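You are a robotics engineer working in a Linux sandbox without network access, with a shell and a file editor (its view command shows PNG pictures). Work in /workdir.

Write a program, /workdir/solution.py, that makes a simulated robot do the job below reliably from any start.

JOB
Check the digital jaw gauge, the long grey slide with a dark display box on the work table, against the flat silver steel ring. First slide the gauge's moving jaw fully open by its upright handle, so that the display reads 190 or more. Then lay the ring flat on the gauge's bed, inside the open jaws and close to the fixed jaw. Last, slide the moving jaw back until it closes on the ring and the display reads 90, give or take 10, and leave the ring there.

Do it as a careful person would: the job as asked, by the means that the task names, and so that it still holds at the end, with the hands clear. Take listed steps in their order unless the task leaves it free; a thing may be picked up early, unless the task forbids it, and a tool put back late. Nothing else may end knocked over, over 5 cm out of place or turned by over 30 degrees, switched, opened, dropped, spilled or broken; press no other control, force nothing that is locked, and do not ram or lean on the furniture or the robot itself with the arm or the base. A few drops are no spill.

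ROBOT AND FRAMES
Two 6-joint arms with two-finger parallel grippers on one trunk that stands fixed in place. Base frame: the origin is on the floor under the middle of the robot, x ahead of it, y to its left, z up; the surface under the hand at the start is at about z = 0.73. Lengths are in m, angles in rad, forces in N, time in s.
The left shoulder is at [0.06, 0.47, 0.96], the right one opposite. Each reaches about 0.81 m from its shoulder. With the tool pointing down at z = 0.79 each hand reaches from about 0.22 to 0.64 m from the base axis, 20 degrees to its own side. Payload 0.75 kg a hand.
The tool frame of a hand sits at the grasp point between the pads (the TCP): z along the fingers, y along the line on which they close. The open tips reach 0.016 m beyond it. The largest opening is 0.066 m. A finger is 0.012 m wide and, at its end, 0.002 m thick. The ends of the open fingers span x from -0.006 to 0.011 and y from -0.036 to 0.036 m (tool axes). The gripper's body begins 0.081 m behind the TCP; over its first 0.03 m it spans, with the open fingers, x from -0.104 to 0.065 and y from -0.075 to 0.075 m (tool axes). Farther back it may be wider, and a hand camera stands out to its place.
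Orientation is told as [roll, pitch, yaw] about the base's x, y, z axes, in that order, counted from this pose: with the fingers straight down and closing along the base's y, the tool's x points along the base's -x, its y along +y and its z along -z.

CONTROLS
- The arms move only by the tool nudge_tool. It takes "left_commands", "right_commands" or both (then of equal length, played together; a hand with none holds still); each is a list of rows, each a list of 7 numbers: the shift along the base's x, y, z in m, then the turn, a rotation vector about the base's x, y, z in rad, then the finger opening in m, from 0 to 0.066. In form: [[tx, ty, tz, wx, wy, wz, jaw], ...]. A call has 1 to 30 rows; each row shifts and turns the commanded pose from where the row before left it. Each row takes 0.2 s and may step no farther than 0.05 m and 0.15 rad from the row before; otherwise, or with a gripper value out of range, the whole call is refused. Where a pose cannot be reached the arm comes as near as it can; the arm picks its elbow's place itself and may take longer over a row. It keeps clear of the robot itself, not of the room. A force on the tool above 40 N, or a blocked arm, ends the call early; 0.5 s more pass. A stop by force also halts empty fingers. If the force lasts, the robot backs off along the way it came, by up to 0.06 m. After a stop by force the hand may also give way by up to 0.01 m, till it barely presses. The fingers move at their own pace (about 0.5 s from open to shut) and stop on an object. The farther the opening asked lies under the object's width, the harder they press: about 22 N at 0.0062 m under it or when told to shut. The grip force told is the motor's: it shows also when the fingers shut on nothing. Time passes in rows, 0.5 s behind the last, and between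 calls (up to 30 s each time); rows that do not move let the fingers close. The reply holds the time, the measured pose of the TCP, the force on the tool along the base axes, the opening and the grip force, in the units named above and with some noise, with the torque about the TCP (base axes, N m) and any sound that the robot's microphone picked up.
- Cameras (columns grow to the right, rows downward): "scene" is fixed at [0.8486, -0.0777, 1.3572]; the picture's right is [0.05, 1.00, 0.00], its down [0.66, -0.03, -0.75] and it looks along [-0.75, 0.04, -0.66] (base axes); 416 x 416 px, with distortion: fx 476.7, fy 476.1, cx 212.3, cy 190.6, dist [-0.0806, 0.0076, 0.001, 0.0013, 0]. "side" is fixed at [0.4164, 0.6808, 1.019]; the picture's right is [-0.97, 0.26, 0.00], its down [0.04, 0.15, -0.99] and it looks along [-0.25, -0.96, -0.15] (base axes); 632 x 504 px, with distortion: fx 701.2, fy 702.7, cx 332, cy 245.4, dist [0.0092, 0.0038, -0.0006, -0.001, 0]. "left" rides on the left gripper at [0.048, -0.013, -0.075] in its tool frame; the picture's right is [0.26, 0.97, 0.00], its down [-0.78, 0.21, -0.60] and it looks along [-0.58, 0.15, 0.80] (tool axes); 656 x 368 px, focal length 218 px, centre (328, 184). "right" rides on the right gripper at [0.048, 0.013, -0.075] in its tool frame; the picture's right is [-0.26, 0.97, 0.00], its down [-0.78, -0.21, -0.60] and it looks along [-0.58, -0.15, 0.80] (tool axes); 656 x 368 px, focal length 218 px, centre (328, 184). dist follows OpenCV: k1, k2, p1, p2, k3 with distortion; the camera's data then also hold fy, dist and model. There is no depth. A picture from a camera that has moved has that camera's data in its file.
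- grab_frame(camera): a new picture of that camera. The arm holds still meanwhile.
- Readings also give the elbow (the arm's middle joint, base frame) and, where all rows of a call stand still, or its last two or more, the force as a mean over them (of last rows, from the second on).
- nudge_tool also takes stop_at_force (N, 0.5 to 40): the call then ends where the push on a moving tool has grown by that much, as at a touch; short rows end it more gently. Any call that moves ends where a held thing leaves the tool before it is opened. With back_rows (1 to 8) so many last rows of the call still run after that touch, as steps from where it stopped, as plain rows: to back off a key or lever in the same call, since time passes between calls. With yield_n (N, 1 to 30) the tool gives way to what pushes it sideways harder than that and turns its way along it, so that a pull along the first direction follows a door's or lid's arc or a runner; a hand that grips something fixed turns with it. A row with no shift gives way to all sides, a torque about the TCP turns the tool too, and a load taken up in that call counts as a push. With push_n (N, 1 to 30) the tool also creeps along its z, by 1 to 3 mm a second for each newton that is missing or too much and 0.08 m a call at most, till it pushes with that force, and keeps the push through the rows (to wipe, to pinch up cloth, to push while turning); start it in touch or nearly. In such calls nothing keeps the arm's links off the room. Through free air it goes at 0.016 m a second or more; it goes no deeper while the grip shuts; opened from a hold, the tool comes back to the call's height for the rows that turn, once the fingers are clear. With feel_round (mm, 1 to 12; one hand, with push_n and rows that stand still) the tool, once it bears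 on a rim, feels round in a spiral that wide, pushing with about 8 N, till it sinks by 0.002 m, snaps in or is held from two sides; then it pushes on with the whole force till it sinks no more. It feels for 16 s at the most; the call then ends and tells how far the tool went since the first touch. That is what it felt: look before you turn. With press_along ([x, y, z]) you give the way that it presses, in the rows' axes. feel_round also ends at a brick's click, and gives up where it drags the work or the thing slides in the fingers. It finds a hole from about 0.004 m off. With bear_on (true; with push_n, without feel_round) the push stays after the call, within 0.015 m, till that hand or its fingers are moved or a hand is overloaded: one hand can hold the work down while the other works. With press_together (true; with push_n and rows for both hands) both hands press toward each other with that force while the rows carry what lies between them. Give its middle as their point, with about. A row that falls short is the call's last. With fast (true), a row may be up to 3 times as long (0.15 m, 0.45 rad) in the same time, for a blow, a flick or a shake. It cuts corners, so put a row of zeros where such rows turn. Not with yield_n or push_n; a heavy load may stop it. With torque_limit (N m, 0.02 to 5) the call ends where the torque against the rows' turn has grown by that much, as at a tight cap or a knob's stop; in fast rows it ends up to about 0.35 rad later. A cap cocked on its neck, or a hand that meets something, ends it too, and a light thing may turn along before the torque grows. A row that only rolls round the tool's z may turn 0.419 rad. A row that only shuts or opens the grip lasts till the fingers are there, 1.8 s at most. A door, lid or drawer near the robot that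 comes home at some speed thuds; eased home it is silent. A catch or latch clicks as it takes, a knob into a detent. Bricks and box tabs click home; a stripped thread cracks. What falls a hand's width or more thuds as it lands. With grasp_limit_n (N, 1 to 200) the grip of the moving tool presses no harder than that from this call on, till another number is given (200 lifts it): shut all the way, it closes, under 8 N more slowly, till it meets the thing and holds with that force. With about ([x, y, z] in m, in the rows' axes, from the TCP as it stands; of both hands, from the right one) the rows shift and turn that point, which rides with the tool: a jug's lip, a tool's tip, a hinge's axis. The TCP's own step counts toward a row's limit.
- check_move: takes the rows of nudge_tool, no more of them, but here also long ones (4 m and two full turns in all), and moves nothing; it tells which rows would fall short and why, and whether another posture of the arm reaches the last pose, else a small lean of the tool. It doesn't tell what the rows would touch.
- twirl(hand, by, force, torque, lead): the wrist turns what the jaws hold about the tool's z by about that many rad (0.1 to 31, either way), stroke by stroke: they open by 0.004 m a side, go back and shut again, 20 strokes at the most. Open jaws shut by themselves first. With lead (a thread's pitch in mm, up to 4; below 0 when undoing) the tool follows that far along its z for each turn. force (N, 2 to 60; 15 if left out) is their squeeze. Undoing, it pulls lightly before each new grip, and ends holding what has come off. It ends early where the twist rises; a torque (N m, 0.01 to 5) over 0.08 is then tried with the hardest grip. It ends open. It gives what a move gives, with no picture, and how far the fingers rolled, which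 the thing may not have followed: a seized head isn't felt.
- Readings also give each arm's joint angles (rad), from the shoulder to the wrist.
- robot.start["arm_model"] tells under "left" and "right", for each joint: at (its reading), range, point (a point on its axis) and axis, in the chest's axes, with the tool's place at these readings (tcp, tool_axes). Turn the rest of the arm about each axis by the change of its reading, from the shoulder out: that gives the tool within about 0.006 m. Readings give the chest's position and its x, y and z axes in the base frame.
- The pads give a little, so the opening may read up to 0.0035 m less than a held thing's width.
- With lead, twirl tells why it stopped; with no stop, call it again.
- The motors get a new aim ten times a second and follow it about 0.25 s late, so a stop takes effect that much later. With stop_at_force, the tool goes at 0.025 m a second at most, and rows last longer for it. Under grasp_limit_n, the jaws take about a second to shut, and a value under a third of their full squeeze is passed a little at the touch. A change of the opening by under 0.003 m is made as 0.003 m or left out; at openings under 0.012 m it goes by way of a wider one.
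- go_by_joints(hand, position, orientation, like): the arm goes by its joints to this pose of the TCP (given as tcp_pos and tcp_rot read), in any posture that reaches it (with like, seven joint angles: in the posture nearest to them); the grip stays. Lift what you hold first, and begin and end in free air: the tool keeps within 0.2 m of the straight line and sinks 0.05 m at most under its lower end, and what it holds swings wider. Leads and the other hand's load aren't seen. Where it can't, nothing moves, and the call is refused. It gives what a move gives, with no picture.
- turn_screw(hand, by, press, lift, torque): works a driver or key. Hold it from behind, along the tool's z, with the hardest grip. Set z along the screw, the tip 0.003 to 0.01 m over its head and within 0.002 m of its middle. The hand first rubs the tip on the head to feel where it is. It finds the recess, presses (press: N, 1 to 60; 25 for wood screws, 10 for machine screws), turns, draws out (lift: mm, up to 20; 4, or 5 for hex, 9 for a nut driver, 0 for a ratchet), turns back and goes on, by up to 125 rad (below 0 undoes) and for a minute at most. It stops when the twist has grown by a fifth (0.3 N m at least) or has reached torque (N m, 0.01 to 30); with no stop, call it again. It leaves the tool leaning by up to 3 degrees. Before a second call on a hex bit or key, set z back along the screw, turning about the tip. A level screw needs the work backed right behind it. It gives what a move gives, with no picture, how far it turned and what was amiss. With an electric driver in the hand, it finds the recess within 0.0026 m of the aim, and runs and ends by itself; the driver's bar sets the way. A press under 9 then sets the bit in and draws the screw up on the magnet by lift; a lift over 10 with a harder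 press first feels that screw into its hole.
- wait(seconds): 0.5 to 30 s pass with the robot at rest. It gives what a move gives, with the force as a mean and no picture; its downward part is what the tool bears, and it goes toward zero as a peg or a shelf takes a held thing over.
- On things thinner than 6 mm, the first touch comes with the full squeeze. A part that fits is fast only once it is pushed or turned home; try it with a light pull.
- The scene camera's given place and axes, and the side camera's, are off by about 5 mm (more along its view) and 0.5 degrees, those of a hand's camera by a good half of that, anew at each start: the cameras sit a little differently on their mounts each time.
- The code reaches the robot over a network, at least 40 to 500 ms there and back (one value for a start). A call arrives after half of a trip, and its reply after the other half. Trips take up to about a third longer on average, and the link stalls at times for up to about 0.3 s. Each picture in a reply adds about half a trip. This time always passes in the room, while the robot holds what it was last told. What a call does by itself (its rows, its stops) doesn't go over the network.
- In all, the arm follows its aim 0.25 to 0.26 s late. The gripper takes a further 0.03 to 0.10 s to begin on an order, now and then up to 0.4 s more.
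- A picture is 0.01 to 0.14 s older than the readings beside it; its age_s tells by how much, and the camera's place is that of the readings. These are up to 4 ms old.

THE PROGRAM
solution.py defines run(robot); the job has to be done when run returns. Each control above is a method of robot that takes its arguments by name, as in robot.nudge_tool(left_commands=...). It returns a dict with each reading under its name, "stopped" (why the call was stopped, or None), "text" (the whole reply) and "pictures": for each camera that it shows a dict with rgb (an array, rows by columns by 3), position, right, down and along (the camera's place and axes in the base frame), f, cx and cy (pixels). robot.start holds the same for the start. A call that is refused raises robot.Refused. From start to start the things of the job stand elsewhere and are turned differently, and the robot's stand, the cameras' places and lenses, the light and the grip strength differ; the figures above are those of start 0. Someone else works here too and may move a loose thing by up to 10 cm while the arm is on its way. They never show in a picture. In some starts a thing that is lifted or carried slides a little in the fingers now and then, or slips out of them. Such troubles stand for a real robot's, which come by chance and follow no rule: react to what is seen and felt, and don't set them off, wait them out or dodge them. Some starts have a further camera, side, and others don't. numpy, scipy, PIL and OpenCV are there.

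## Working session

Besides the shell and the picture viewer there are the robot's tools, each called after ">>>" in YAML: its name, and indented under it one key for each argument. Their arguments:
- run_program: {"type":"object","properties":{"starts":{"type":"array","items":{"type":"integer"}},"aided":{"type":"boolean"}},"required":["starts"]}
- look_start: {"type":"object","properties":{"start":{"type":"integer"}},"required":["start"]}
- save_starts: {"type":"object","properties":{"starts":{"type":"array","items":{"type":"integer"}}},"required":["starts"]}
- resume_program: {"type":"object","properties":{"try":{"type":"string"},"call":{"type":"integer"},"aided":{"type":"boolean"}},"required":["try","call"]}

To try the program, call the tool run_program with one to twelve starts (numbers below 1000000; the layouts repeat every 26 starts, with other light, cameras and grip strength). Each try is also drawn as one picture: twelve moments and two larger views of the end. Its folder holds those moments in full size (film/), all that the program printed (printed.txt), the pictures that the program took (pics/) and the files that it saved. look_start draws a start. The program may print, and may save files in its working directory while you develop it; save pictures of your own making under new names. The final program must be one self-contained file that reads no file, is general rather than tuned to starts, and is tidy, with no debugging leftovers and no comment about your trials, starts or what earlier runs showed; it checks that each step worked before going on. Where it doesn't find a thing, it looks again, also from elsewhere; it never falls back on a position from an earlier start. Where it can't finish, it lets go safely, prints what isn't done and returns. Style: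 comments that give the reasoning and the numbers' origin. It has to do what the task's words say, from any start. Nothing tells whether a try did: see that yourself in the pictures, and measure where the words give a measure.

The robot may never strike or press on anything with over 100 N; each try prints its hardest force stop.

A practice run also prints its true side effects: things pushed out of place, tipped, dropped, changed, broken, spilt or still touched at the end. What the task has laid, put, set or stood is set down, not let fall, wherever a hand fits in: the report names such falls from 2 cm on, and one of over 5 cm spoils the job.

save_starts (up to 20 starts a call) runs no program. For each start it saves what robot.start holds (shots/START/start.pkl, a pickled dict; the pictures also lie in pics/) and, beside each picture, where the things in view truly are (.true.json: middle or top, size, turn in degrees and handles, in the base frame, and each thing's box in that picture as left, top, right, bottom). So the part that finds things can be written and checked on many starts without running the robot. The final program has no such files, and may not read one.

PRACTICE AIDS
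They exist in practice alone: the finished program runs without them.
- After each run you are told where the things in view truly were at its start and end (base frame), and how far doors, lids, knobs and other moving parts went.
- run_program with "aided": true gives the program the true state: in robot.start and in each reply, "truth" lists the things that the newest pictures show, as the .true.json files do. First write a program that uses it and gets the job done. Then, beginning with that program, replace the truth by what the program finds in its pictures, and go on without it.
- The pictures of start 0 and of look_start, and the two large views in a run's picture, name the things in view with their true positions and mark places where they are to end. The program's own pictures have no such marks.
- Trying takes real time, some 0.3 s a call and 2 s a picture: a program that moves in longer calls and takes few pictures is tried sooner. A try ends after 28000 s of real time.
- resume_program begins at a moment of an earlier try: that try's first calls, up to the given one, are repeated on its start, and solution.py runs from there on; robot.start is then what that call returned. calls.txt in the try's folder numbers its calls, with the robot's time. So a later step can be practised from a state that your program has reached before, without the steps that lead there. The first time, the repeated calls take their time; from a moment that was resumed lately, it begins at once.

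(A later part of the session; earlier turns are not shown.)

>>> run_program:
  starts: [34,35,45,36,37,38,39,40,41,42,43,44]
  aided: true

```text
start 34: the program ran to its end; ended at 189 s after 109 calls; force stops 0; side effects: none; picture: runs/018_start34/film.png
truly, at the start (base frame, m): sliding gauge jaw middle [0.449, -0.048, 0.782], slid to 0.19 (shut 0.0, open 0.2); ring gauge middle [0.267, 0.037, 0.739], turned 90.0 degrees; jaw gauge bed top [0.441, -0.017, 0.752], turned 103.0 degrees; aluminium blank middle [0.294, -0.218, 0.801], turned 90.0 degrees; digital kitchen scale middle [0.325, 0.346, 0.739], turned 103.0 degrees; stepped pin middle [0.529, 0.353, 0.792], turned 90.0 degrees; nylon blank middle [0.317, -0.313, 0.801], turned 90.0 degrees; digital kitchen scale tare button middle [0.396, 0.419, 0.749], slid to -0.0 (shut 0.0, open 0.002); aluminium blank middle [0.611, 0.136, 0.793], turned 90.0 degrees; stepped pin middle [0.62, 0.271, 0.792], turned 90.0 degrees; blank tray middle [0.364, -0.302, 0.745], turned 103.0 degrees; aluminium blank middle [0.339, -0.409, 0.801], turned 90.0 degrees; brass slug middle [0.616, -0.017, 0.75], turned 90.0 degrees; chip brush middle [0.128, 0.443, 0.738], turned -177.0 degrees; steel v-block middle [0.607, -0.286, 0.758], turned 107.0 degrees; rubber stamp middle [0.402, 0.59, 0.769], turned 103.0 degrees
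truly, at the end (base frame, m): sliding gauge jaw middle [0.431, 0.028, 0.782], slid to 0.1116 (shut 0.0, open 0.2); ring gauge middle [0.445, -0.027, 0.761], turned 90.0 degrees; jaw gauge bed top [0.441, -0.017, 0.752], turned 103.0 degrees; aluminium blank middle [0.339, -0.409, 0.801], turned 90.0 degrees; nylon blank middle [0.317, -0.313, 0.801], turned 90.0 degrees; digital kitchen scale middle [0.325, 0.346, 0.739], turned 103.0 degrees; chip brush middle [0.128, 0.443, 0.738], turned -177.0 degrees; green parts bin middle [0.416, -0.567, 0.765], turned 105.0 degrees; aluminium blank middle [0.294, -0.218, 0.801], turned 90.0 degrees; blank tray middle [0.364, -0.302, 0.745], turned 103.0 degrees; stepped pin middle [0.529, 0.353, 0.792], turned 90.0 degrees; ink pad middle [0.341, 0.719, 0.738], turned 103.0 degrees; marker pen middle [0.553, 0.646, 0.739], turned 163.0 degrees
truly, parts that move: sliding gauge jaw slides from 0 (shut) to 200 (open) mm: 190 at the start, -0 to 190.1 on the way, 111.6 at the end; digital kitchen scale tare button slides from 0 (shut) to 2 (open) mm: -0 at the start, -0 to -0 on the way, -0 at the end
Done: the jaw is closed on the ring, at a gap of 78 mm.

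start 35: the program ran to its end; ended at 199 s after 117 calls; force stops 0; side effects: none; picture: runs/018_start35/film.png
truly, at the start (base frame, m): sliding gauge jaw middle [0.549, -0.148, 0.782], slid to 0.19 (shut 0.0, open 0.2); ring gauge middle [0.304, -0.012, 0.739], turned 91.0 degrees; jaw gauge bed top [0.541, -0.117, 0.752], turned 103.0 degrees; aluminium blank middle [0.394, -0.318, 0.801], turned 90.0 degrees; nylon blank middle [0.417, -0.413, 0.801], turned 90.0 degrees; blank tray middle [0.464, -0.402, 0.745], turned 103.0 degrees; aluminium blank middle [0.439, -0.509, 0.801], turned 90.0 degrees; digital kitchen scale middle [0.425, 0.246, 0.739], turned 103.0 degrees; chip brush middle [0.228, 0.343, 0.738], turned -177.0 degrees; stepped pin middle [0.629, 0.253, 0.792], turned 90.0 degrees; brass slug middle [0.716, -0.117, 0.75], turned 90.0 degrees; aluminium blank middle [0.711, 0.036, 0.793], turned 90.0 degrees; steel v-block middle [0.707, -0.386, 0.758], turned 107.0 degrees
truly, at the end (base frame, m): sliding gauge jaw middle [0.531, -0.072, 0.782], slid to 0.1117 (shut 0.0, open 0.2); ring gauge middle [0.545, -0.127, 0.761], turned 24.0 degrees; jaw gauge bed top [0.541, -0.117, 0.752], turned 103.0 degrees; nylon blank middle [0.417, -0.413, 0.801], turned 90.0 degrees; aluminium blank middle [0.439, -0.509, 0.801], turned 90.0 degrees; aluminium blank middle [0.394, -0.318, 0.801], turned 90.0 degrees; chip brush middle [0.228, 0.343, 0.738], turned -177.0 degrees; blank tray middle [0.464, -0.402, 0.745], turned 103.0 degrees; rubber stamp middle [0.502, 0.49, 0.769], turned 103.0 degrees; ink pad middle [0.441, 0.619, 0.738], turned 103.0 degrees; digital kitchen scale middle [0.425, 0.246, 0.739], turned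 103.0 degrees; green parts bin middle [0.516, -0.667, 0.765], turned 105.0 degrees
truly, parts that move: sliding gauge jaw slides from 0 (shut) to 200 (open) mm: 190 at the start, -0 to 190 on the way, 111.7 at the end; small spray bottle trigger turns from 0 (shut) to 20 (open) degrees: -0 at the start, -0 to -0 on the way, -0 at the end; digital kitchen scale tare button slides from 0 (shut) to 2 (open) mm: -0 at the start, -0 to -0 on the way, -0 at the end
Done: the jaw is closed on the ring, at a gap of 89 mm.

start 45: the program ran to its end; ended at 259 s after 156 calls; force stops 0; side effects: none; picture: runs/018_start45/film.png
truly, at the start (base frame, m): sliding gauge jaw middle [0.499, -0.048, 0.782], slid to 0.19 (shut 0.0, open 0.2); ring gauge middle [0.287, 0.035, 0.739], turned -1.0 degrees; jaw gauge bed top [0.491, -0.017, 0.752], turned 103.0 degrees; aluminium blank middle [0.344, -0.218, 0.801], turned 90.0 degrees; nylon blank middle [0.367, -0.313, 0.801], turned 90.0 degrees; blank tray middle [0.414, -0.302, 0.745], turned 103.0 degrees; aluminium blank middle [0.389, -0.409, 0.801], turned 90.0 degrees; digital kitchen scale middle [0.375, 0.346, 0.739], turned 103.0 degrees; steel v-block middle [0.657, -0.286, 0.758], turned 107.0 degrees; digital kitchen scale tare button middle [0.446, 0.419, 0.749], slid to -0.0 (shut 0.0, open 0.002); brass slug middle [0.666, -0.017, 0.75], turned 90.0 degrees; stepped pin middle [0.579, 0.353, 0.792], turned 90.0 degrees; aluminium blank middle [0.661, 0.136, 0.793], turned 90.0 degrees; chip brush middle [0.178, 0.444, 0.738], turned -177.0 degrees; steel slug middle [0.752, -0.12, 0.755], turned 90.0 degrees; stepped pin middle [0.67, 0.272, 0.792], turned 90.0 degrees
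truly, at the end (base frame, m): sliding gauge jaw middle [0.481, 0.029, 0.782], slid to 0.1109 (shut 0.0, open 0.2); ring gauge middle [0.499, -0.025, 0.761], turned 58.0 degrees; jaw gauge bed top [0.491, -0.017, 0.752], turned 103.0 degrees; aluminium blank middle [0.389, -0.409, 0.801], turned 90.0 degrees; nylon blank middle [0.367, -0.313, 0.801], turned 90.0 degrees; digital kitchen scale tare button middle [0.446, 0.419, 0.749], slid to -0.0 (shut 0.0, open 0.002); digital kitchen scale middle [0.375, 0.346, 0.739], turned 103.0 degrees; chip brush middle [0.178, 0.444, 0.738], turned -177.0 degrees; rubber stamp middle [0.451, 0.59, 0.769], turned 103.0 degrees; green parts bin middle [0.466, -0.567, 0.765], turned 105.0 degrees; aluminium blank middle [0.344, -0.218, 0.801], turned 90.0 degrees; blank tray middle [0.414, -0.302, 0.745], turned 103.0 degrees; stepped pin middle [0.579, 0.353, 0.792], turned 90.0 degrees; ink pad middle [0.39, 0.72, 0.738], turned 103.0 degrees
truly, parts that move: sliding gauge jaw slides from 0 (shut) to 200 (open) mm: 190 at the start, -0 to 190.7 on the way, 110.9 at the end; digital kitchen scale tare button slides from 0 (shut) to 2 (open) mm: -0 at the start, -0 to -0 on the way, -0 at the end
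Looking again, since the ring is not where it was
The carry was held up: the left arm cannot reach
The carry was held up: the left arm cannot reach
The carry was held up: the left arm cannot reach
The carry was held up: the left arm cannot reach
The carry was held up: the left arm cannot reach
The carry was held up: the left arm cannot reach
The carry was held up: the left arm cannot reach
The carry was held up: the left arm cannot reach
The carry was held up: the left arm cannot reach
The carry was held up: the left arm cannot reach
The carry was held up: the left arm cannot reach
Looking again, since the ring does not come into place
Done: the jaw is closed on the ring, at a gap of 89 mm.

start 36: the program ran to its end; ended at 360 s after 198 calls; force stops 3, the hardest at 40 N; side effects: none; picture: runs/018_start36/film.png
truly, at the start (base frame, m): sliding gauge jaw middle [0.499, -0.098, 0.782], slid to 0.19 (shut 0.0, open 0.2); ring gauge middle [0.244, -0.061, 0.739], turned -179.0 degrees; jaw gauge bed top [0.491, -0.067, 0.752], turned 103.0 degrees; digital kitchen scale middle [0.375, 0.296, 0.739], turned 103.0 degrees; aluminium blank middle [0.344, -0.268, 0.801], turned 90.0 degrees; stepped pin middle [0.579, 0.303, 0.792], turned 90.0 degrees; digital kitchen scale tare button middle [0.446, 0.369, 0.749], slid to -0.0 (shut 0.0, open 0.002); aluminium blank middle [0.661, 0.086, 0.793], turned 90.0 degrees; nylon blank middle [0.367, -0.363, 0.801], turned 90.0 degrees; stepped pin middle [0.67, 0.221, 0.792], turned 90.0 degrees; blank tray middle [0.414, -0.352, 0.745], turned 103.0 degrees; chip brush middle [0.178, 0.393, 0.738], turned -177.0 degrees; aluminium blank middle [0.389, -0.459, 0.801], turned 90.0 degrees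; brass slug middle [0.666, -0.067, 0.75], turned 90.0 degrees; rubber stamp middle [0.452, 0.54, 0.769], turned 103.0 degrees
truly, at the end (base frame, m): sliding gauge jaw middle [0.48, -0.021, 0.782], slid to 0.1107 (shut 0.0, open 0.2); ring gauge middle [0.489, -0.078, 0.761], turned 126.0 degrees; jaw gauge bed top [0.491, -0.067, 0.752], turned 103.0 degrees; aluminium blank middle [0.389, -0.459, 0.801], turned 90.0 degrees; nylon blank middle [0.367, -0.363, 0.801], turned 90.0 degrees; aluminium blank middle [0.344, -0.268, 0.801], turned 90.0 degrees; blank tray middle [0.414, -0.352, 0.745], turned 103.0 degrees; rubber stamp middle [0.452, 0.54, 0.769], turned 103.0 degrees; digital kitchen scale tare button middle [0.446, 0.369, 0.749], slid to -0.0 (shut 0.0, open 0.002); green parts bin middle [0.466, -0.617, 0.765], turned 105.0 degrees; chip brush middle [0.178, 0.393, 0.738], turned -177.0 degrees; digital kitchen scale middle [0.375, 0.296, 0.739], turned 103.0 degrees; stepped pin middle [0.579, 0.303, 0.792], turned 90.0 degrees
truly, parts that move: sliding gauge jaw slides from 0 (shut) to 200 (open) mm: 190 at the start, -0 to 190.1 on the way, 110.7 at the end; digital kitchen scale tare button slides from 0 (shut) to 2 (open) mm: -0 at the start, -0 to -0 on the way, -0 at the end
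The carry was held up: stopped in row 7 (right hand): the held thing left the tool; the commanded pose is now the measured one
Looking again, since the ring is not in the fingers
Looking again, since stopped in row 1 (right hand): the force on the tool passed its limit at 40 N (the readings are from after the stop); the commanded pose is now the measured one
Looking again, since the ring is not where it was
The carry was held up: stopped in row 3 (right hand): the force on the tool passed its limit at 40 N (the readings are from after the stop); the commanded pose is now the measured one
The carry was held up: stopped in row 3 (right hand): the force on the tool passed its limit at 40 N (the readings are from after the stop); the commanded pose is now the measured one
Done: the jaw is closed on the ring, at a gap of 89 mm.

start 37: the program ran to its end; ended at 174 s after 117 calls; force stops 0; side effects: none; picture: runs/018_start37/film.png
truly, at the start (base frame, m): sliding gauge jaw middle [0.549, -0.148, 0.782], slid to 0.19 (shut 0.0, open 0.2); ring gauge middle [0.305, -0.086, 0.739], turned -89.0 degrees; jaw gauge bed top [0.541, -0.117, 0.752], turned 103.0 degrees; aluminium blank middle [0.394, -0.318, 0.801], turned 90.0 degrees; nylon blank middle [0.417, -0.413, 0.801], turned 90.0 degrees; blank tray middle [0.464, -0.402, 0.745], turned 103.0 degrees; aluminium blank middle [0.439, -0.509, 0.801], turned 90.0 degrees; digital kitchen scale middle [0.425, 0.246, 0.739], turned 103.0 degrees; steel v-block middle [0.707, -0.386, 0.758], turned 107.0 degrees; digital kitchen scale tare button middle [0.496, 0.319, 0.749], slid to -0.0 (shut 0.0, open 0.002); stepped pin middle [0.629, 0.253, 0.792], turned 90.0 degrees; chip brush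 middle [0.228, 0.343, 0.738], turned -177.0 degrees; brass slug middle [0.716, -0.117, 0.75], turned 90.0 degrees; aluminium blank middle [0.711, 0.036, 0.793], turned 90.0 degrees
truly, at the end (base frame, m): sliding gauge jaw middle [0.53, -0.071, 0.782], slid to 0.1102 (shut 0.0, open 0.2); ring gauge middle [0.543, -0.126, 0.761], turned -150.0 degrees; jaw gauge bed top [0.541, -0.117, 0.752], turned 103.0 degrees; nylon blank middle [0.417, -0.413, 0.801], turned 90.0 degrees; aluminium blank middle [0.439, -0.509, 0.801], turned 90.0 degrees; aluminium blank middle [0.394, -0.318, 0.801], turned 90.0 degrees; chip brush middle [0.228, 0.343, 0.738], turned -177.0 degrees; blank tray middle [0.464, -0.402, 0.745], turned 103.0 degrees; rubber stamp middle [0.502, 0.49, 0.769], turned 103.0 degrees; ink pad middle [0.441, 0.619, 0.738], turned 103.0 degrees; digital kitchen scale tare button middle [0.496, 0.319, 0.749], slid to -0.0 (shut 0.0, open 0.002); digital kitchen scale middle [0.425, 0.246, 0.739], turned 103.0 degrees; green parts bin middle [0.516, -0.667, 0.765], turned 105.0 degrees
truly, parts that move: sliding gauge jaw slides from 0 (shut) to 200 (open) mm: 190 at the start, -0 to 190 on the way, 110.2 at the end; digital kitchen scale tare button slides from 0 (shut) to 2 (open) mm: -0 at the start, -0 to -0 on the way, -0 at the end; small spray bottle trigger turns from 0 (shut) to 20 (open) degrees: -0 at the start, -0 to -0 on the way, -0 at the end
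Done: the jaw is closed on the ring, at a gap of 90 mm.

start 38: the program ran to its end; ended at 236 s after 146 calls; force stops 0; side effects: none; picture: runs/018_start38/film.png
truly, at the start (base frame, m): sliding gauge jaw middle [0.499, -0.098, 0.782], slid to 0.19 (shut 0.0, open 0.2); ring gauge middle [0.311, -0.013, 0.739], turned -180.0 degrees; jaw gauge bed top [0.491, -0.067, 0.752], turned 103.0 degrees; aluminium blank middle [0.344, -0.268, 0.801], turned 90.0 degrees; digital kitchen scale middle [0.375, 0.296, 0.739], turned 103.0 degrees; nylon blank middle [0.367, -0.363, 0.801], turned 90.0 degrees; digital kitchen scale tare button middle [0.446, 0.369, 0.749], slid to -0.0 (shut 0.0, open 0.002); stepped pin middle [0.579, 0.303, 0.792], turned 90.0 degrees; blank tray middle [0.414, -0.352, 0.745], turned 103.0 degrees; aluminium blank middle [0.661, 0.086, 0.793], turned 90.0 degrees; stepped pin middle [0.67, 0.221, 0.792], turned 90.0 degrees; chip brush middle [0.178, 0.393, 0.738], turned -177.0 degrees; aluminium blank middle [0.389, -0.459, 0.801], turned 90.0 degrees; brass slug middle [0.666, -0.067, 0.75], turned 90.0 degrees
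truly, at the end (base frame, m): sliding gauge jaw middle [0.481, -0.022, 0.782], slid to 0.1121 (shut 0.0, open 0.2); ring gauge middle [0.494, -0.078, 0.761], turned -155.0 degrees; jaw gauge bed top [0.491, -0.067, 0.752], turned 103.0 degrees; aluminium blank middle [0.389, -0.459, 0.801], turned 90.0 degrees; nylon blank middle [0.367, -0.363, 0.801], turned 90.0 degrees; aluminium blank middle [0.344, -0.268, 0.801], turned 90.0 degrees; digital kitchen scale middle [0.375, 0.296, 0.739], turned 103.0 degrees; blank tray middle [0.414, -0.352, 0.745], turned 103.0 degrees; green parts bin middle [0.466, -0.617, 0.765], turned 105.0 degrees; stepped pin middle [0.579, 0.303, 0.792], turned 90.0 degrees
truly, parts that move: sliding gauge jaw slides from 0 (shut) to 200 (open) mm: 190 at the start, -0 to 190 on the way, 112.1 at the end; digital kitchen scale tare button slides from 0 (shut) to 2 (open) mm: -0 at the start, -0 to -0 on the way, -0 at the end; small spray bottle trigger turns from 0 (shut) to 20 (open) degrees: -0 at the start, -0 to -0 on the way, -0 at the end
Done: the jaw is closed on the ring, at a gap of 88 mm.

start 39: the program ran to its end; ended at 198 s after 121 calls; force stops 0; side effects: none; picture: runs/018_start39/film.png
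truly, at the start (base frame, m): sliding gauge jaw middle [0.499, -0.148, 0.782], slid to 0.19 (shut 0.0, open 0.2); ring gauge middle [0.222, -0.045, 0.739], turned 0.0 degrees; jaw gauge bed top [0.491, -0.117, 0.752], turned 103.0 degrees; digital kitchen scale middle [0.375, 0.246, 0.739], turned 103.0 degrees; aluminium blank middle [0.344, -0.318, 0.801], turned 90.0 degrees; digital kitchen scale tare button middle [0.446, 0.319, 0.749], slid to -0.0 (shut 0.0, open 0.002); stepped pin middle [0.579, 0.253, 0.792], turned 90.0 degrees; nylon blank middle [0.367, -0.413, 0.801], turned 90.0 degrees; chip brush middle [0.178, 0.343, 0.738], turned -177.0 degrees; aluminium blank middle [0.661, 0.036, 0.793], turned 90.0 degrees; stepped pin middle [0.67, 0.171, 0.792], turned 90.0 degrees; blank tray middle [0.414, -0.402, 0.745], turned 103.0 degrees; aluminium blank middle [0.389, -0.509, 0.801], turned 90.0 degrees; rubber stamp middle [0.452, 0.49, 0.769], turned 103.0 degrees
truly, at the end (base frame, m): sliding gauge jaw middle [0.48, -0.07, 0.782], slid to 0.1098 (shut 0.0, open 0.2); ring gauge middle [0.494, -0.126, 0.761], turned 20.0 degrees; jaw gauge bed top [0.491, -0.117, 0.752], turned 103.0 degrees; nylon blank middle [0.367, -0.413, 0.801], turned 90.0 degrees; aluminium blank middle [0.389, -0.509, 0.801], turned 90.0 degrees; aluminium blank middle [0.344, -0.318, 0.801], turned 90.0 degrees; blank tray middle [0.414, -0.402, 0.745], turned 103.0 degrees; rubber stamp middle [0.452, 0.49, 0.769], turned 103.0 degrees; chip brush middle [0.178, 0.343, 0.738], turned -177.0 degrees; digital kitchen scale tare button middle [0.446, 0.319, 0.749], slid to -0.0 (shut 0.0, open 0.002); ink pad middle [0.391, 0.619, 0.738], turned 103.0 degrees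; digital kitchen scale middle [0.375, 0.246, 0.739], turned 103.0 degrees; green parts bin middle [0.466, -0.667, 0.765], turned 105.0 degrees
truly, parts that move: sliding gauge jaw slides from 0 (shut) to 200 (open) mm: 190 at the start, -0 to 190 on the way, 109.8 at the end; digital kitchen scale tare button slides from 0 (shut) to 2 (open) mm: -0 at the start, -0 to -0 on the way, -0 at the end; small spray bottle trigger turns from 0 (shut) to 20 (open) degrees: -0 at the start, -0 to -0 on the way, -0 at the end
Done: the jaw is closed on the ring, at a gap of 91 mm.

start 40: the program ran to its end; ended at 158 s after 89 calls; force stops 0; side effects: none; picture: runs/018_start40/film.png
truly, at the start (base frame, m): sliding gauge jaw middle [0.499, -0.198, 0.782], slid to 0.19 (shut 0.0, open 0.2); ring gauge middle [0.252, -0.099, 0.739], turned 0.0 degrees; jaw gauge bed top [0.491, -0.167, 0.752], turned 103.0 degrees; aluminium blank middle [0.344, -0.368, 0.801], turned 90.0 degrees; nylon blank middle [0.367, -0.463, 0.801], turned 90.0 degrees; blank tray middle [0.414, -0.452, 0.745], turned 103.0 degrees; aluminium blank middle [0.389, -0.559, 0.801], turned 90.0 degrees; digital kitchen scale middle [0.375, 0.196, 0.739], turned 103.0 degrees; steel v-block middle [0.657, -0.436, 0.758], turned 107.0 degrees; brass slug middle [0.666, -0.167, 0.75], turned 90.0 degrees; digital kitchen scale tare button middle [0.446, 0.269, 0.749], slid to -0.0 (shut 0.0, open 0.002); chip brush middle [0.178, 0.293, 0.738], turned -177.0 degrees; stepped pin middle [0.579, 0.203, 0.792], turned 90.0 degrees; steel slug middle [0.752, -0.27, 0.755], turned 90.0 degrees; aluminium blank middle [0.661, -0.014, 0.793], turned 90.0 degrees
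truly, at the end (base frame, m): sliding gauge jaw middle [0.48, -0.121, 0.782], slid to 0.1103 (shut 0.0, open 0.2); ring gauge middle [0.495, -0.177, 0.761], turned 8.0 degrees; jaw gauge bed top [0.491, -0.167, 0.752], turned 103.0 degrees; nylon blank middle [0.367, -0.463, 0.801], turned 90.0 degrees; aluminium blank middle [0.344, -0.368, 0.801], turned 90.0 degrees; aluminium blank middle [0.389, -0.559, 0.801], turned 90.0 degrees; rubber stamp middle [0.452, 0.44, 0.769], turned 103.0 degrees; blank tray middle [0.414, -0.452, 0.745], turned 103.0 degrees; ink pad middle [0.391, 0.569, 0.738], turned 103.0 degrees; chip brush middle [0.178, 0.293, 0.738], turned -177.0 degrees; digital kitchen scale tare button middle [0.446, 0.269, 0.749], slid to -0.0 (shut 0.0, open 0.002); digital kitchen scale middle [0.375, 0.196, 0.739], turned 103.0 degrees; green parts bin middle [0.466, -0.717, 0.765], turned 105.0 degrees; batch card middle [0.537, 0.645, 0.73], turned 107.0 degrees; marker pen middle [0.603, 0.496, 0.739], turned 163.0 degrees
truly, parts that move: sliding gauge jaw slides from 0 (shut) to 200 (open) mm: 190 at the start, -0 to 190 on the way, 110.3 at the end; digital kitchen scale tare button slides from 0 (shut) to 2 (open) mm: -0 at the start, -0 to -0 on the way, -0 at the end; small spray bottle trigger turns from 0 (shut) to 20 (open) degrees: -0 at the start, -0 to -0 on the way, -0 at the end
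Done: the jaw is closed on the ring, at a gap of 90 mm.

start 41: the program ran to its end; ended at 146 s after 88 calls; force stops 0; side effects: none; picture: runs/018_start41/film.png
truly, at the start (base frame, m): sliding gauge jaw middle [0.549, -0.248, 0.782], slid to 0.19 (shut 0.0, open 0.2); ring gauge middle [0.294, -0.151, 0.739], turned 89.0 degrees; jaw gauge bed top [0.541, -0.217, 0.752], turned 103.0 degrees; aluminium blank middle [0.394, -0.418, 0.801], turned 90.0 degrees; digital kitchen scale middle [0.425, 0.146, 0.739], turned 103.0 degrees; nylon blank middle [0.417, -0.513, 0.801], turned 90.0 degrees; chip brush middle [0.228, 0.243, 0.738], turned -177.0 degrees; aluminium blank middle [0.439, -0.609, 0.801], turned 90.0 degrees; stepped pin middle [0.629, 0.153, 0.792], turned 90.0 degrees; blank tray middle [0.464, -0.502, 0.745], turned 103.0 degrees; aluminium blank middle [0.711, -0.064, 0.793], turned 90.0 degrees; stepped pin middle [0.72, 0.071, 0.792], turned 90.0 degrees; rubber stamp middle [0.502, 0.39, 0.769], turned 103.0 degrees
truly, at the end (base frame, m): sliding gauge jaw middle [0.531, -0.171, 0.782], slid to 0.1108 (shut 0.0, open 0.2); ring gauge middle [0.544, -0.227, 0.761], turned 111.0 degrees; jaw gauge bed top [0.541, -0.217, 0.752], turned 103.0 degrees; aluminium blank middle [0.394, -0.418, 0.801], turned 90.0 degrees; nylon blank middle [0.417, -0.513, 0.801], turned 90.0 degrees; aluminium blank middle [0.439, -0.609, 0.801], turned 90.0 degrees; blank tray middle [0.464, -0.502, 0.745], turned 103.0 degrees; ink pad middle [0.441, 0.519, 0.738], turned 103.0 degrees; rubber stamp middle [0.502, 0.39, 0.769], turned 103.0 degrees; chip brush middle [0.228, 0.243, 0.738], turned -177.0 degrees
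truly, parts that move: sliding gauge jaw slides from 0 (shut) to 200 (open) mm: 190 at the start, -0 to 191.4 on the way, 110.8 at the end; digital kitchen scale tare button slides from 0 (shut) to 2 (open) mm: -0 at the start, -0 to -0 on the way, -0 at the end; small spray bottle trigger turns from 0 (shut) to 20 (open) degrees: -0 at the start, -0 to -0 on the way, -0 at the end
Done: the jaw is closed on the ring, at a gap of 90 mm.

start 42: the program ran to its end; ended at 239 s after 129 calls; force stops 1, the hardest at 40 N; side effects: none; picture: runs/018_start42/film.png
truly, at the start (base frame, m): sliding gauge jaw middle [0.499, -0.098, 0.782], slid to 0.19 (shut 0.0, open 0.2); ring gauge middle [0.316, 0.004, 0.739], turned -89.0 degrees; jaw gauge bed top [0.491, -0.067, 0.752], turned 103.0 degrees; aluminium blank middle [0.344, -0.268, 0.801], turned 90.0 degrees; nylon blank middle [0.367, -0.363, 0.801], turned 90.0 degrees; digital kitchen scale middle [0.375, 0.296, 0.739], turned 103.0 degrees; stepped pin middle [0.579, 0.303, 0.792], turned 90.0 degrees; digital kitchen scale tare button middle [0.446, 0.369, 0.749], slid to -0.0 (shut 0.0, open 0.002); blank tray middle [0.414, -0.352, 0.745], turned 103.0 degrees; aluminium blank middle [0.389, -0.459, 0.801], turned 90.0 degrees; aluminium blank middle [0.661, 0.086, 0.793], turned 90.0 degrees; stepped pin middle [0.67, 0.221, 0.792], turned 90.0 degrees; chip brush middle [0.178, 0.393, 0.738], turned -177.0 degrees; steel v-block middle [0.657, -0.336, 0.758], turned 107.0 degrees; brass slug middle [0.666, -0.067, 0.75], turned 90.0 degrees; rubber stamp middle [0.452, 0.54, 0.769], turned 103.0 degrees
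truly, at the end (base frame, m): sliding gauge jaw middle [0.481, -0.022, 0.782], slid to 0.1113 (shut 0.0, open 0.2); ring gauge middle [0.494, -0.077, 0.761], turned -151.0 degrees; jaw gauge bed top [0.491, -0.067, 0.752], turned 103.0 degrees; aluminium blank middle [0.389, -0.459, 0.801], turned 90.0 degrees; nylon blank middle [0.367, -0.363, 0.801], turned 90.0 degrees; chip brush middle [0.178, 0.393, 0.738], turned -177.0 degrees; aluminium blank middle [0.344, -0.268, 0.801], turned 90.0 degrees; digital kitchen scale tare button middle [0.446, 0.369, 0.749], slid to -0.0 (shut 0.0, open 0.002); digital kitchen scale middle [0.375, 0.296, 0.739], turned 103.0 degrees; blank tray middle [0.414, -0.352, 0.745], turned 103.0 degrees; green parts bin middle [0.466, -0.617, 0.765], turned 105.0 degrees; stepped pin middle [0.579, 0.303, 0.792], turned 90.0 degrees
truly, parts that move: sliding gauge jaw slides from 0 (shut) to 200 (open) mm: 190 at the start, -0 to 190 on the way, 111.3 at the end; digital kitchen scale tare button slides from 0 (shut) to 2 (open) mm: -0 at the start, -0 to -0 on the way, -0 at the end
Looking again, since the ring is not where it was
Looking again, since stopped in row 4 (right hand): the force on the tool passed its limit at 40 N (the readings are from after the stop); the commanded pose is now the measured one
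Done: the jaw is closed on the ring, at a gap of 89 mm.

start 43: the program ran to its end; ended at 194 s after 108 calls; force stops 0; side effects: none; picture: runs/018_start43/film.png
truly, at the start (base frame, m): sliding gauge jaw middle [0.449, -0.048, 0.782], slid to 0.19 (shut 0.0, open 0.2); ring gauge middle [0.241, -0.004, 0.739], turned 89.0 degrees; jaw gauge bed top [0.441, -0.017, 0.752], turned 103.0 degrees; aluminium blank middle [0.294, -0.218, 0.801], turned 90.0 degrees; nylon blank middle [0.317, -0.313, 0.801], turned 90.0 degrees; blank tray middle [0.364, -0.302, 0.745], turned 103.0 degrees; aluminium blank middle [0.339, -0.409, 0.801], turned 90.0 degrees; brass slug middle [0.616, -0.017, 0.75], turned 90.0 degrees; digital kitchen scale middle [0.325, 0.346, 0.739], turned 103.0 degrees; aluminium blank middle [0.611, 0.136, 0.793], turned 90.0 degrees; steel v-block middle [0.607, -0.286, 0.758], turned 107.0 degrees; steel slug middle [0.702, -0.12, 0.755], turned 90.0 degrees
truly, at the end (base frame, m): sliding gauge jaw middle [0.431, 0.029, 0.782], slid to 0.1109 (shut 0.0, open 0.2); ring gauge middle [0.444, -0.027, 0.761], turned 141.0 degrees; jaw gauge bed top [0.441, -0.017, 0.752], turned 103.0 degrees; aluminium blank middle [0.339, -0.409, 0.801], turned 90.0 degrees; nylon blank middle [0.317, -0.313, 0.801], turned 90.0 degrees; green parts bin middle [0.416, -0.567, 0.765], turned 105.0 degrees; digital kitchen scale middle [0.325, 0.346, 0.739], turned 103.0 degrees; aluminium blank middle [0.294, -0.218, 0.801], turned 90.0 degrees; blank tray middle [0.364, -0.302, 0.745], turned 103.0 degrees; stepped pin middle [0.529, 0.353, 0.792], turned 90.0 degrees; marker pen middle [0.553, 0.646, 0.739], turned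 163.0 degrees
truly, parts that move: sliding gauge jaw slides from 0 (shut) to 200 (open) mm: 190 at the start, -0 to 190.2 on the way, 110.9 at the end; digital kitchen scale tare button slides from 0 (shut) to 2 (open) mm: -0 at the start, -0 to -0 on the way, -0 at the end
Done: the jaw is closed on the ring, at a gap of 89 mm.

start 44: the program ran to its end; ended at 203 s after 122 calls; force stops 1, the hardest at 40 N; side effects: none; picture: runs/018_start44/film.png
truly, at the start (base frame, m): sliding gauge jaw middle [0.549, -0.148, 0.782], slid to 0.19 (shut 0.0, open 0.2); ring gauge middle [0.329, -0.129, 0.739], turned -90.0 degrees; jaw gauge bed top [0.541, -0.117, 0.752], turned 103.0 degrees; aluminium blank middle [0.394, -0.318, 0.801], turned 90.0 degrees; nylon blank middle [0.417, -0.413, 0.801], turned 90.0 degrees; blank tray middle [0.464, -0.402, 0.745], turned 103.0 degrees; aluminium blank middle [0.439, -0.509, 0.801], turned 90.0 degrees; steel v-block middle [0.707, -0.386, 0.758], turned 107.0 degrees; brass slug middle [0.716, -0.117, 0.75], turned 90.0 degrees; digital kitchen scale middle [0.425, 0.246, 0.739], turned 103.0 degrees; steel slug middle [0.802, -0.22, 0.755], turned 90.0 degrees; chip brush middle [0.228, 0.343, 0.738], turned -177.0 degrees; green parts bin middle [0.516, -0.667, 0.765], turned 105.0 degrees; aluminium blank middle [0.711, 0.036, 0.793], turned 90.0 degrees
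truly, at the end (base frame, m): sliding gauge jaw middle [0.53, -0.071, 0.782], slid to 0.1105 (shut 0.0, open 0.2); ring gauge middle [0.539, -0.128, 0.761], turned -70.0 degrees; jaw gauge bed top [0.541, -0.117, 0.752], turned 103.0 degrees; nylon blank middle [0.417, -0.413, 0.801], turned 90.0 degrees; aluminium blank middle [0.439, -0.509, 0.801], turned 90.0 degrees; aluminium blank middle [0.394, -0.318, 0.801], turned 90.0 degrees; chip brush middle [0.228, 0.343, 0.738], turned -177.0 degrees; rubber stamp middle [0.502, 0.49, 0.769], turned 103.0 degrees; blank tray middle [0.464, -0.402, 0.745], turned 103.0 degrees; ink pad middle [0.441, 0.619, 0.738], turned 103.0 degrees; digital kitchen scale middle [0.425, 0.246, 0.739], turned 103.0 degrees; green parts bin middle [0.516, -0.667, 0.765], turned 105.0 degrees
truly, parts that move: sliding gauge jaw slides from 0 (shut) to 200 (open) mm: 190 at the start, -0 to 190 on the way, 110.5 at the end; digital kitchen scale tare button slides from 0 (shut) to 2 (open) mm: -0 at the start, -0 to -0 on the way, -0 at the end; small spray bottle trigger turns from 0 (shut) to 20 (open) degrees: -0 at the start, -0 to -0 on the way, -0 at the end
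Looking again, since stopped in row 5 (right hand): the force on the tool passed its limit at 40 N (the readings are from after the stop); the commanded pose is now the measured one
Done: the jaw is closed on the ring, at a gap of 89 mm.
```

```bash
cd /workdir && tail -5 runs/018_start34/dbg.txt | sed -e 's/  */ /g' | cut -c1-220; echo; grep -E "carry \[|drag|PRINT|survey|stage|set down|ring q|held|stopped" runs/018_start36/dbg.txt | sed -e 's/  */ /g' | cut -c1-175 | tail -n +6 | head -130
```

```text
 189.3 follow right 12 way [-1 -1 1 -1 -1 -1] short [ 8.7 3.4 -9.5 -9.6 -16.2 8.9] fric [ 1.5 12.4 16. 1.5 2.6 2.2] droop [-0.7 -6.4 6.5 1.4 2.1 0.9] err [ 5.5 0.4 2.1 -8.9 -22.9 0.1] True
 189.3 register q 0.68 n 283 move [-2.6 -4.8 -5.7] [ 1.1 -9.1 -21.3] doubt [0.8 0.5 1.6 7.5 5.8 4. 3. ] gap None TRUE ring [44.4 -1.6 18. ] tilt 0 gap 88.4
 189.3 survey ring q 0.79 [45.2 -1. 17.9] [ 0.4458 -0.0384 0.7699] tilt [-1.5 -2.7] gap 78.0 TRUE ring [44.4 -1.6 18. ] tilt 0 gap 88.4
 189.3 register q 0.74 n 235 move [-0. -0.1 -0.3] [-0.2 0.8 -0.4] doubt [0.5 0.4 1.1 3.9 3.9 2.8 3. ] gap 78.0 TRUE ring [44.4 -1.6 18. ] tilt 0 gap 88.4
 189.3 PRINT Done: the jaw is closed on the ring, at a gap of 78 mm.

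 57.9 stage 0.045 miss [-0.5 0.8 -0.3] 0.8
 60.9 stage 0.0 miss [ 0.2 1.8 -1.6] 7.4
 81.2 survey ring q 0.96 [117.8 239.5 -3.3] [ 0.2264 -0.0546 0.7487] tilt [-6.5 -4.6] gap 200.0 TRUE ring [116.4 239.3 -4. ] tilt 0 gap 200.0
 100.1 ring q 0.90 [111. 239.6 -2.7] tilt [ 3.5 12. ] moved [ 1.5 -6.7 1.3] TRUE ring [116.4 239.3 -4. ] tilt 0 gap 200.0
 104.1 ring q 0.84 [116.5 240. -4.7] tilt [15.1 5.2] moved [-0.1 -1.5 -0.7] TRUE ring [116.4 239.3 -4. ] tilt 0 gap 200.0
 104.1 stage 0.09 miss [-1.1 0. -0.7] 14.4
 106.2 ring q 0.77 [117.5 240. -3.7] tilt [12.1 -1.2] moved [-0.4 -0.5 0.3] TRUE ring [116.4 239.3 -4. ] tilt 0 gap 200.0
 106.2 stage 0.04 miss [-0.5 -0.7 -0.4] 12.1
 108.8 ring q 0.77 [117.4 240.1 -3.5] tilt [-8.2 -7.1] moved [-0.5 -0.5 0.5] TRUE ring [116.4 239.3 -4. ] tilt 0 gap 200.0
 108.8 stage 0.006 miss [ 1.3 1.4 -1. ] 16.9
 111.9 ring q 0.58 [120.3 239. -3.5] tilt [ 9.6 14.2] moved [-0.6 2.2 0.6] TRUE ring [118.4 238.9 -4. ] tilt 0 gap 200.0
 111.9 held [ 0.5 34.1 2.1] [-248.3 -24.6 -968.4] w 20.7
 111.9 drag [ 55.1 -49.9]
 115.2 ring q 0.69 [ 80.1 211.1 -3. ] tilt [ 0.7 -1. ] moved [ 0. 0.1 -0.2] TRUE ring [ 77.4 212.4 -3. ] tilt 1 gap 200.0
 115.2 held [ 0.6 34. 2.3] [-249.8 -24.3 -968. ] w 20.7
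 115.2 drag [ 18.9 -17. ]
 117.5 ring q 0.72 [ 57.5 194. -2.5] tilt [ 0.1 -7.2] moved [ 0. -0. -0.1] TRUE ring [ 55.1 196. -3. ] tilt 1 gap 200.0
 117.5 held [ 0.6 34. 2.4] [-251.2 -22. -967.7] w 20.7
 117.5 drag [-2.8 1.2]
 134.9 survey ring q 0.97 [ 55.6 197.6 -4.6] [ 0.2812 -0.1059 0.7474] tilt [5.8 0.9] gap 200.0 TRUE ring [ 54.1 196.2 -4. ] tilt 0 gap 200.0
 149.5 ring q 0.94 [ 56.2 198. -1.9] tilt [7.2 2. ] moved [-0.5 0.5 2.1] TRUE ring [ 54.1 196.2 -4. ] tilt 0 gap 200.0
 152.4 ring q 0.91 [ 56.7 197. -4.9] tilt [6.9 6.9] moved [ 0.3 1.3 -0.9] TRUE ring [ 54.1 196.2 -4. ] tilt 0 gap 200.0
 152.4 stage 0.09 miss [ 0.3 -1.8 1.8] 15.0
 154.6 ring q 0.87 [ 56. 197.6 -4.3] tilt [-13.5 9.2] moved [-0.2 0.4 -0.3] TRUE ring [ 54.1 196.2 -4. ] tilt 0 gap 200.0
 154.6 stage 0.04 miss [-0.4 -1.1 0.2] 11.7
 157.1 ring q 0.86 [ 55. 197.2 -3.7] tilt [-1.2 -1.6] moved [ 0.4 -0.5 0.3] TRUE ring [ 54.1 196.2 -4. ] tilt 0 gap 200.0
 157.1 stage 0.006 miss [-0.2 -0.3 -1.5] 7.1
 160.0 ring q 0.72 [ 57.6 196.6 -4.1] tilt [-0.4 0.5] moved [0.7 2. 0. ] TRUE ring [ 55.8 194.8 -4. ] tilt 0 gap 200.0
 160.0 held [ 1.9 -34.4 0.4] [-173.1 4.4 -984.9] w 20.7
 160.0 carry [ 2.6 198.6 -22.1] M 1.05
 162.0 ring q 0.70 [ 57.6 195.2 8.1] tilt [-9.3 -0.7] moved [ 0.2 -0.1 -0.1] TRUE ring [ 56.6 193.6 8. ] tilt 0 gap 200.0
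 162.0 held [ 1.7 -34.5 0.6] [-166.8 4.6 -986. ] w 20.7
 162.0 carry [ 2.6 197.2 -9.9] M 1.05
 165.0 #91 right [0.3025, -0.0657, 0.8085] F [0.5, 1.6, 0.2] w 0.0 20.0 stopped in row 7 (right hand): the held thing left the tool; the commanded pose is now the measured one
 165.0 PRINT The carry was held up: stopped in row 7 (right hand): the held thing left the tool; the commanded pose is now the measured one
 165.0 PRINT Looking again, since the ring is not in the fingers
 174.5 survey ring q 0.97 [ 63.2 189.8 -4.5] [ 0.2871 -0.0967 0.7475] tilt [2.4 0.5] gap 200.0 TRUE ring [ 61.5 188.4 -4. ] tilt 0 gap 200.0
 190.4 ring q 0.91 [ 67.7 188.1 -1.2] tilt [ 8.3 -14.8] moved [0.6 4.8 2.8] TRUE ring [ 61.5 188.4 -4. ] tilt 0 gap 200.0
 194.3 ring q 0.89 [ 62.4 190.4 -4. ] tilt [ 6.1 -3.2] moved [-0.5 -0.9 0. ] TRUE ring [ 61.5 188.4 -4. ] tilt 0 gap 200.0
 194.3 stage 0.09 miss [-0.8 0.3 1.2] 8.6
 197.7 ring q 0.83 [ 63.2 190.3 -4.5] tilt [ 7.5 -8.2] moved [-0.6 -0.1 -0.5] TRUE ring [ 61.5 188.4 -4. ] tilt 0 gap 200.0
 197.7 stage 0.04 miss [1.9 1.3 1.7] 15.3
 200.5 ring q 0.73 [ 63.2 189.9 -3.8] tilt [ 9. -10.2] moved [-0.1 0. 0.2] TRUE ring [ 61.5 188.4 -4. ] tilt 0 gap 200.0
 200.5 stage 0.006 miss [-0.6 -0.5 0.1] 15.5
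 203.4 #108 right [0.3114, -0.1421, 0.7486] F [-3.3, -2.0, 0.9] w 0.0261 0.1 stopped in row 1 (right hand): the force on the tool passed its limit at 40 N (the readings are fr
 203.4 PRINT Looking again, since stopped in row 1 (right hand): the force on the tool passed its limit at 40 N (the readings are from after the stop); the commanded pose is n
 221.0 survey ring q 0.97 [ 53.7 188.5 -4.7] [ 0.2904 -0.1056 0.7473] tilt [1.5 0.6] gap 200.0 TRUE ring [ 52.1 187.5 -4. ] tilt 0 gap 200.0
 236.1 ring q 0.96 [ 53. 189.3 -1.4] tilt [3.6 5.1] moved [-0.6 -0.9 2.6] TRUE ring [ 52.1 187.5 -4. ] tilt 0 gap 200.0
 242.2 ring q 0.93 [ 53.3 187.6 -4.3] tilt [6.9 2.3] moved [ 1. -0.2 -0.3] TRUE ring [ 52.1 187.5 -4. ] tilt 0 gap 200.0
 242.2 stage 0.09 miss [-3. -0.6 0.1] 6.5
 244.3 ring q 0.08 [ 50. 192.4 -5.3] tilt [ 5.2 -4.5] moved [-2.9 -4.5 -1.3] TRUE ring [113.1 167.2 -4. ] tilt 0 gap 200.0
 244.3 ring q 0.14 [ 47.4 162.4 -0.6] tilt [ 74.7 -62. ] moved [26.8 -0.3 3.4] TRUE ring [113.1 167.2 -4. ] tilt 0 gap 200.0
 244.3 PRINT Looking again, since the ring is not where it was
 253.0 survey ring q 0.97 [114.6 168. -4.3] [ 0.2968 -0.0417 0.7477] tilt [8.5 5.2] gap 200.0 TRUE ring [113.1 167.2 -4. ] tilt 0 gap 200.0
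 264.9 ring q 0.93 [114.9 167.9 -2.4] tilt [ 2.3 -3.9] moved [-0. 0.3 1.6] TRUE ring [113.1 167.2 -4. ] tilt 0 gap 200.0
 267.8 ring q 0.88 [116.3 168. -5.9] tilt [ 4.2 -6.7] moved [-0.4 1.6 -1.9] TRUE ring [113.1 167.2 -4. ] tilt 0 gap 200.0
 267.8 stage 0.09 miss [ 1.5 -3. 2.4] 12.8
 270.0 ring q 0.87 [115.9 168. -4.4] tilt [ 4.1 -10.4] moved [-0.4 1.2 -0.4] TRUE ring [113.1 167.2 -4. ] tilt 0 gap 200.0
 270.0 stage 0.04 miss [ 0.2 -2.9 0.6] 17.1
 273.7 ring q 0.83 [116. 168.8 -4.5] tilt [-8.9 -2.6] moved [-1.1 1.2 -0.5] TRUE ring [113.1 167.2 -4. ] tilt 0 gap 200.0
 273.7 stage 0.006 miss [ 1.4 -0.9 1. ] 10.1
 276.8 ring q 0.64 [115.6 174.6 -4.2] tilt [-5.6 -0.7] moved [-6.7 -0.2 0.1] TRUE ring [114.5 173.1 -4. ] tilt 0 gap 200.0
 276.8 held [ 1.3 -34.7 0.6] [-169.2 13.1 -985.5] w 20.7
 276.8 carry [ 60.6 176.6 -22.2] M 1.09
 278.8 ring q 0.62 [115.4 167.7 14.3] tilt [-16. -14.7] moved [0. 0. 0.1] TRUE ring [114.1 167. 14. ] tilt 1 gap 200.0
 278.8 held [ 1.2 -34.7 0.5] [-168.5 17.9 -985.5] w 20.7
 278.8 carry [ 60.4 169.7 -3.7] M 1.09
 283.3 ring q 0.74 [119.3 164.3 100.7] tilt [ 38.8 -77.7] moved [-0.5 -1.4 -3.2] TRUE ring [119.3 162.7 98. ] tilt 5 gap 200.0
 283.3 held [ 3.2 -34.3 3.3] [-128.9 -12.9 -991.6] w 20.3
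 283.3 carry [ 64.3 166.3 82.7] M 1.07
 288.3 ring q 0.69 [53.8 4.7 94.4] tilt [-41.8 -4.6] moved [ 0.5 0.1 -2.6] TRUE ring [48.6 3.5 92. ] tilt 2 gap 200.0
 288.3 held [ 3. -34.4 5.9] [ -64.9 8.6 -997.9] w 20.3
 288.3 carry [-1.2 6.7 76.4] M 1.36
 291.0 ring q 0.64 [60.6 -5.8 60.8] tilt [ 56.3 -48.5] moved [-0.2 -0.1 0.3] TRUE ring [58.7 -6. 60. ] tilt 5 gap 200.0
 291.0 held [ 3.2 -34.4 5.7] [ -61.6 5.1 -998.1] w 20.3
 291.0 carry [ 5.6 -3.8 42.8] M 1.41
 292.9 #151 right [0.4844, -0.0178, 0.8342] F [1.8, 1.4, 0.4] w 0.0203 25.6 stopped in row 3 (right hand): the force on the tool passed its limit at 40 N (the readings are fro
 292.9 PRINT The carry was held up: stopped in row 3 (right hand): the force on the tool passed its limit at 40 N (the readings are from after the stop); the commanded pose is
 292.9 ring q 0.65 [69.3 -7.8 70.4] tilt [ 52.1 -83.8] moved [-0. -0.1 0.1] TRUE ring [67.5 -8. 69. ] tilt 6 gap 200.0
 292.9 held [ 3.3 -34.5 5.5] [ -60.9 -1.9 -998.1] w 20.3
 292.9 carry [14.3 -5.8 52.4] M 1.41
 295.0 #153 right [0.4811, -0.016, 0.8022] F [1.5, 0.3, -1.5] w 0.0203 25.4 stopped in row 3 (right hand): the force on the tool passed its limit at 40 N (the readings are fro
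 295.0 PRINT The carry was held up: stopped in row 3 (right hand): the force on the tool passed its limit at 40 N (the readings are from after the stop); the commanded pose is
 295.0 ring q 0.75 [68.7 -1. 24.2] tilt [ 87.9 -62.6] moved [ 0.4 0.1 -0.9] TRUE ring [67.1 -0.8 22. ] tilt 6 gap 200.0
 295.0 held [ 2.9 -34.7 6.4] [ -54.5 13.7 -998.4] w 20.3
 295.0 carry [13.7 1. 6.2] M 1.41
 296.9 set down [-2.8 -0.8 -6.4]
 298.3 set down [-0.6 -1.1 -0.3]
 298.3 ring q 0.40 [67.5 2.6 12.8] tilt [ 148.6 -164.5] moved [-0. 1.4 2.9] TRUE ring [66.6 1.4 18. ] tilt 0 gap 200.0
 298.3 held [ 2.3 -32.8 3.9] [ -68.1 1.1 -997.7] w 21.5
 298.3 drag [ 7.2 -11.1]
 301.6 ring q 0.44 [61.6 1.3 17.7] tilt [ 7.2 -13.9] moved [ 1.6 -1.3 0.8] TRUE ring [61.3 0.6 18. ] tilt 0 gap 200.0
 301.6 held [ 1.2 -34.6 3.1] [ -93.8 39.4 -994.8] w 19.1
 301.6 drag [ 4.8 -5.7]
 303.6 ring q 0.39 [62.1 1.3 17.8] tilt [ 5.9 -9.6] moved [0.3 0.3 1.8] TRUE ring [61.3 0.6 18. ] tilt 0 gap 200.0
 303.6 held [ 0.7 -34.2 1.4] [-110.5 82. -990.5] w 19.1
 303.6 drag [ 4.8 -6.2]
 305.4 ring q 0.61 [61.2 2.1 17.3] tilt [-17.2 2.3] moved [-0.3 1.1 1.9] TRUE ring [59.3 1. 18. ] tilt 0 gap 200.0
 305.4 held [ 0.3 -32.8 -0.3] [-119.1 142.7 -982.6] w 19.5
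 320.2 survey ring q 0.84 [59.3 4.4 17.1] [ 0.4686 -0.0589 0.7691] tilt [ 6.9 -2.4] gap 200.0 TRUE ring [58.8 3.2 18. ] tilt 0 gap 200.0
 331.1 stage 0.045 miss [ 1.4 1.2 -2. ] 7.6
 335.2 stage 0.0 miss [ 0.9 1.9 -2.2] 9.6
 338.0 stage 0.0 miss [ 0.3 -0.8 1.7] 2.7
 359.2 survey ring q 0.84 [45.2 5. 17.2] [ 0.4712 -0.0727 0.7692] tilt [10.3 -1.3] gap 90.0 TRUE ring [44.7 4.4 18. ] tilt 0 gap 89.3
 359.2 PRINT Done: the jaw is closed on the ring, at a gap of 89 mm.
```

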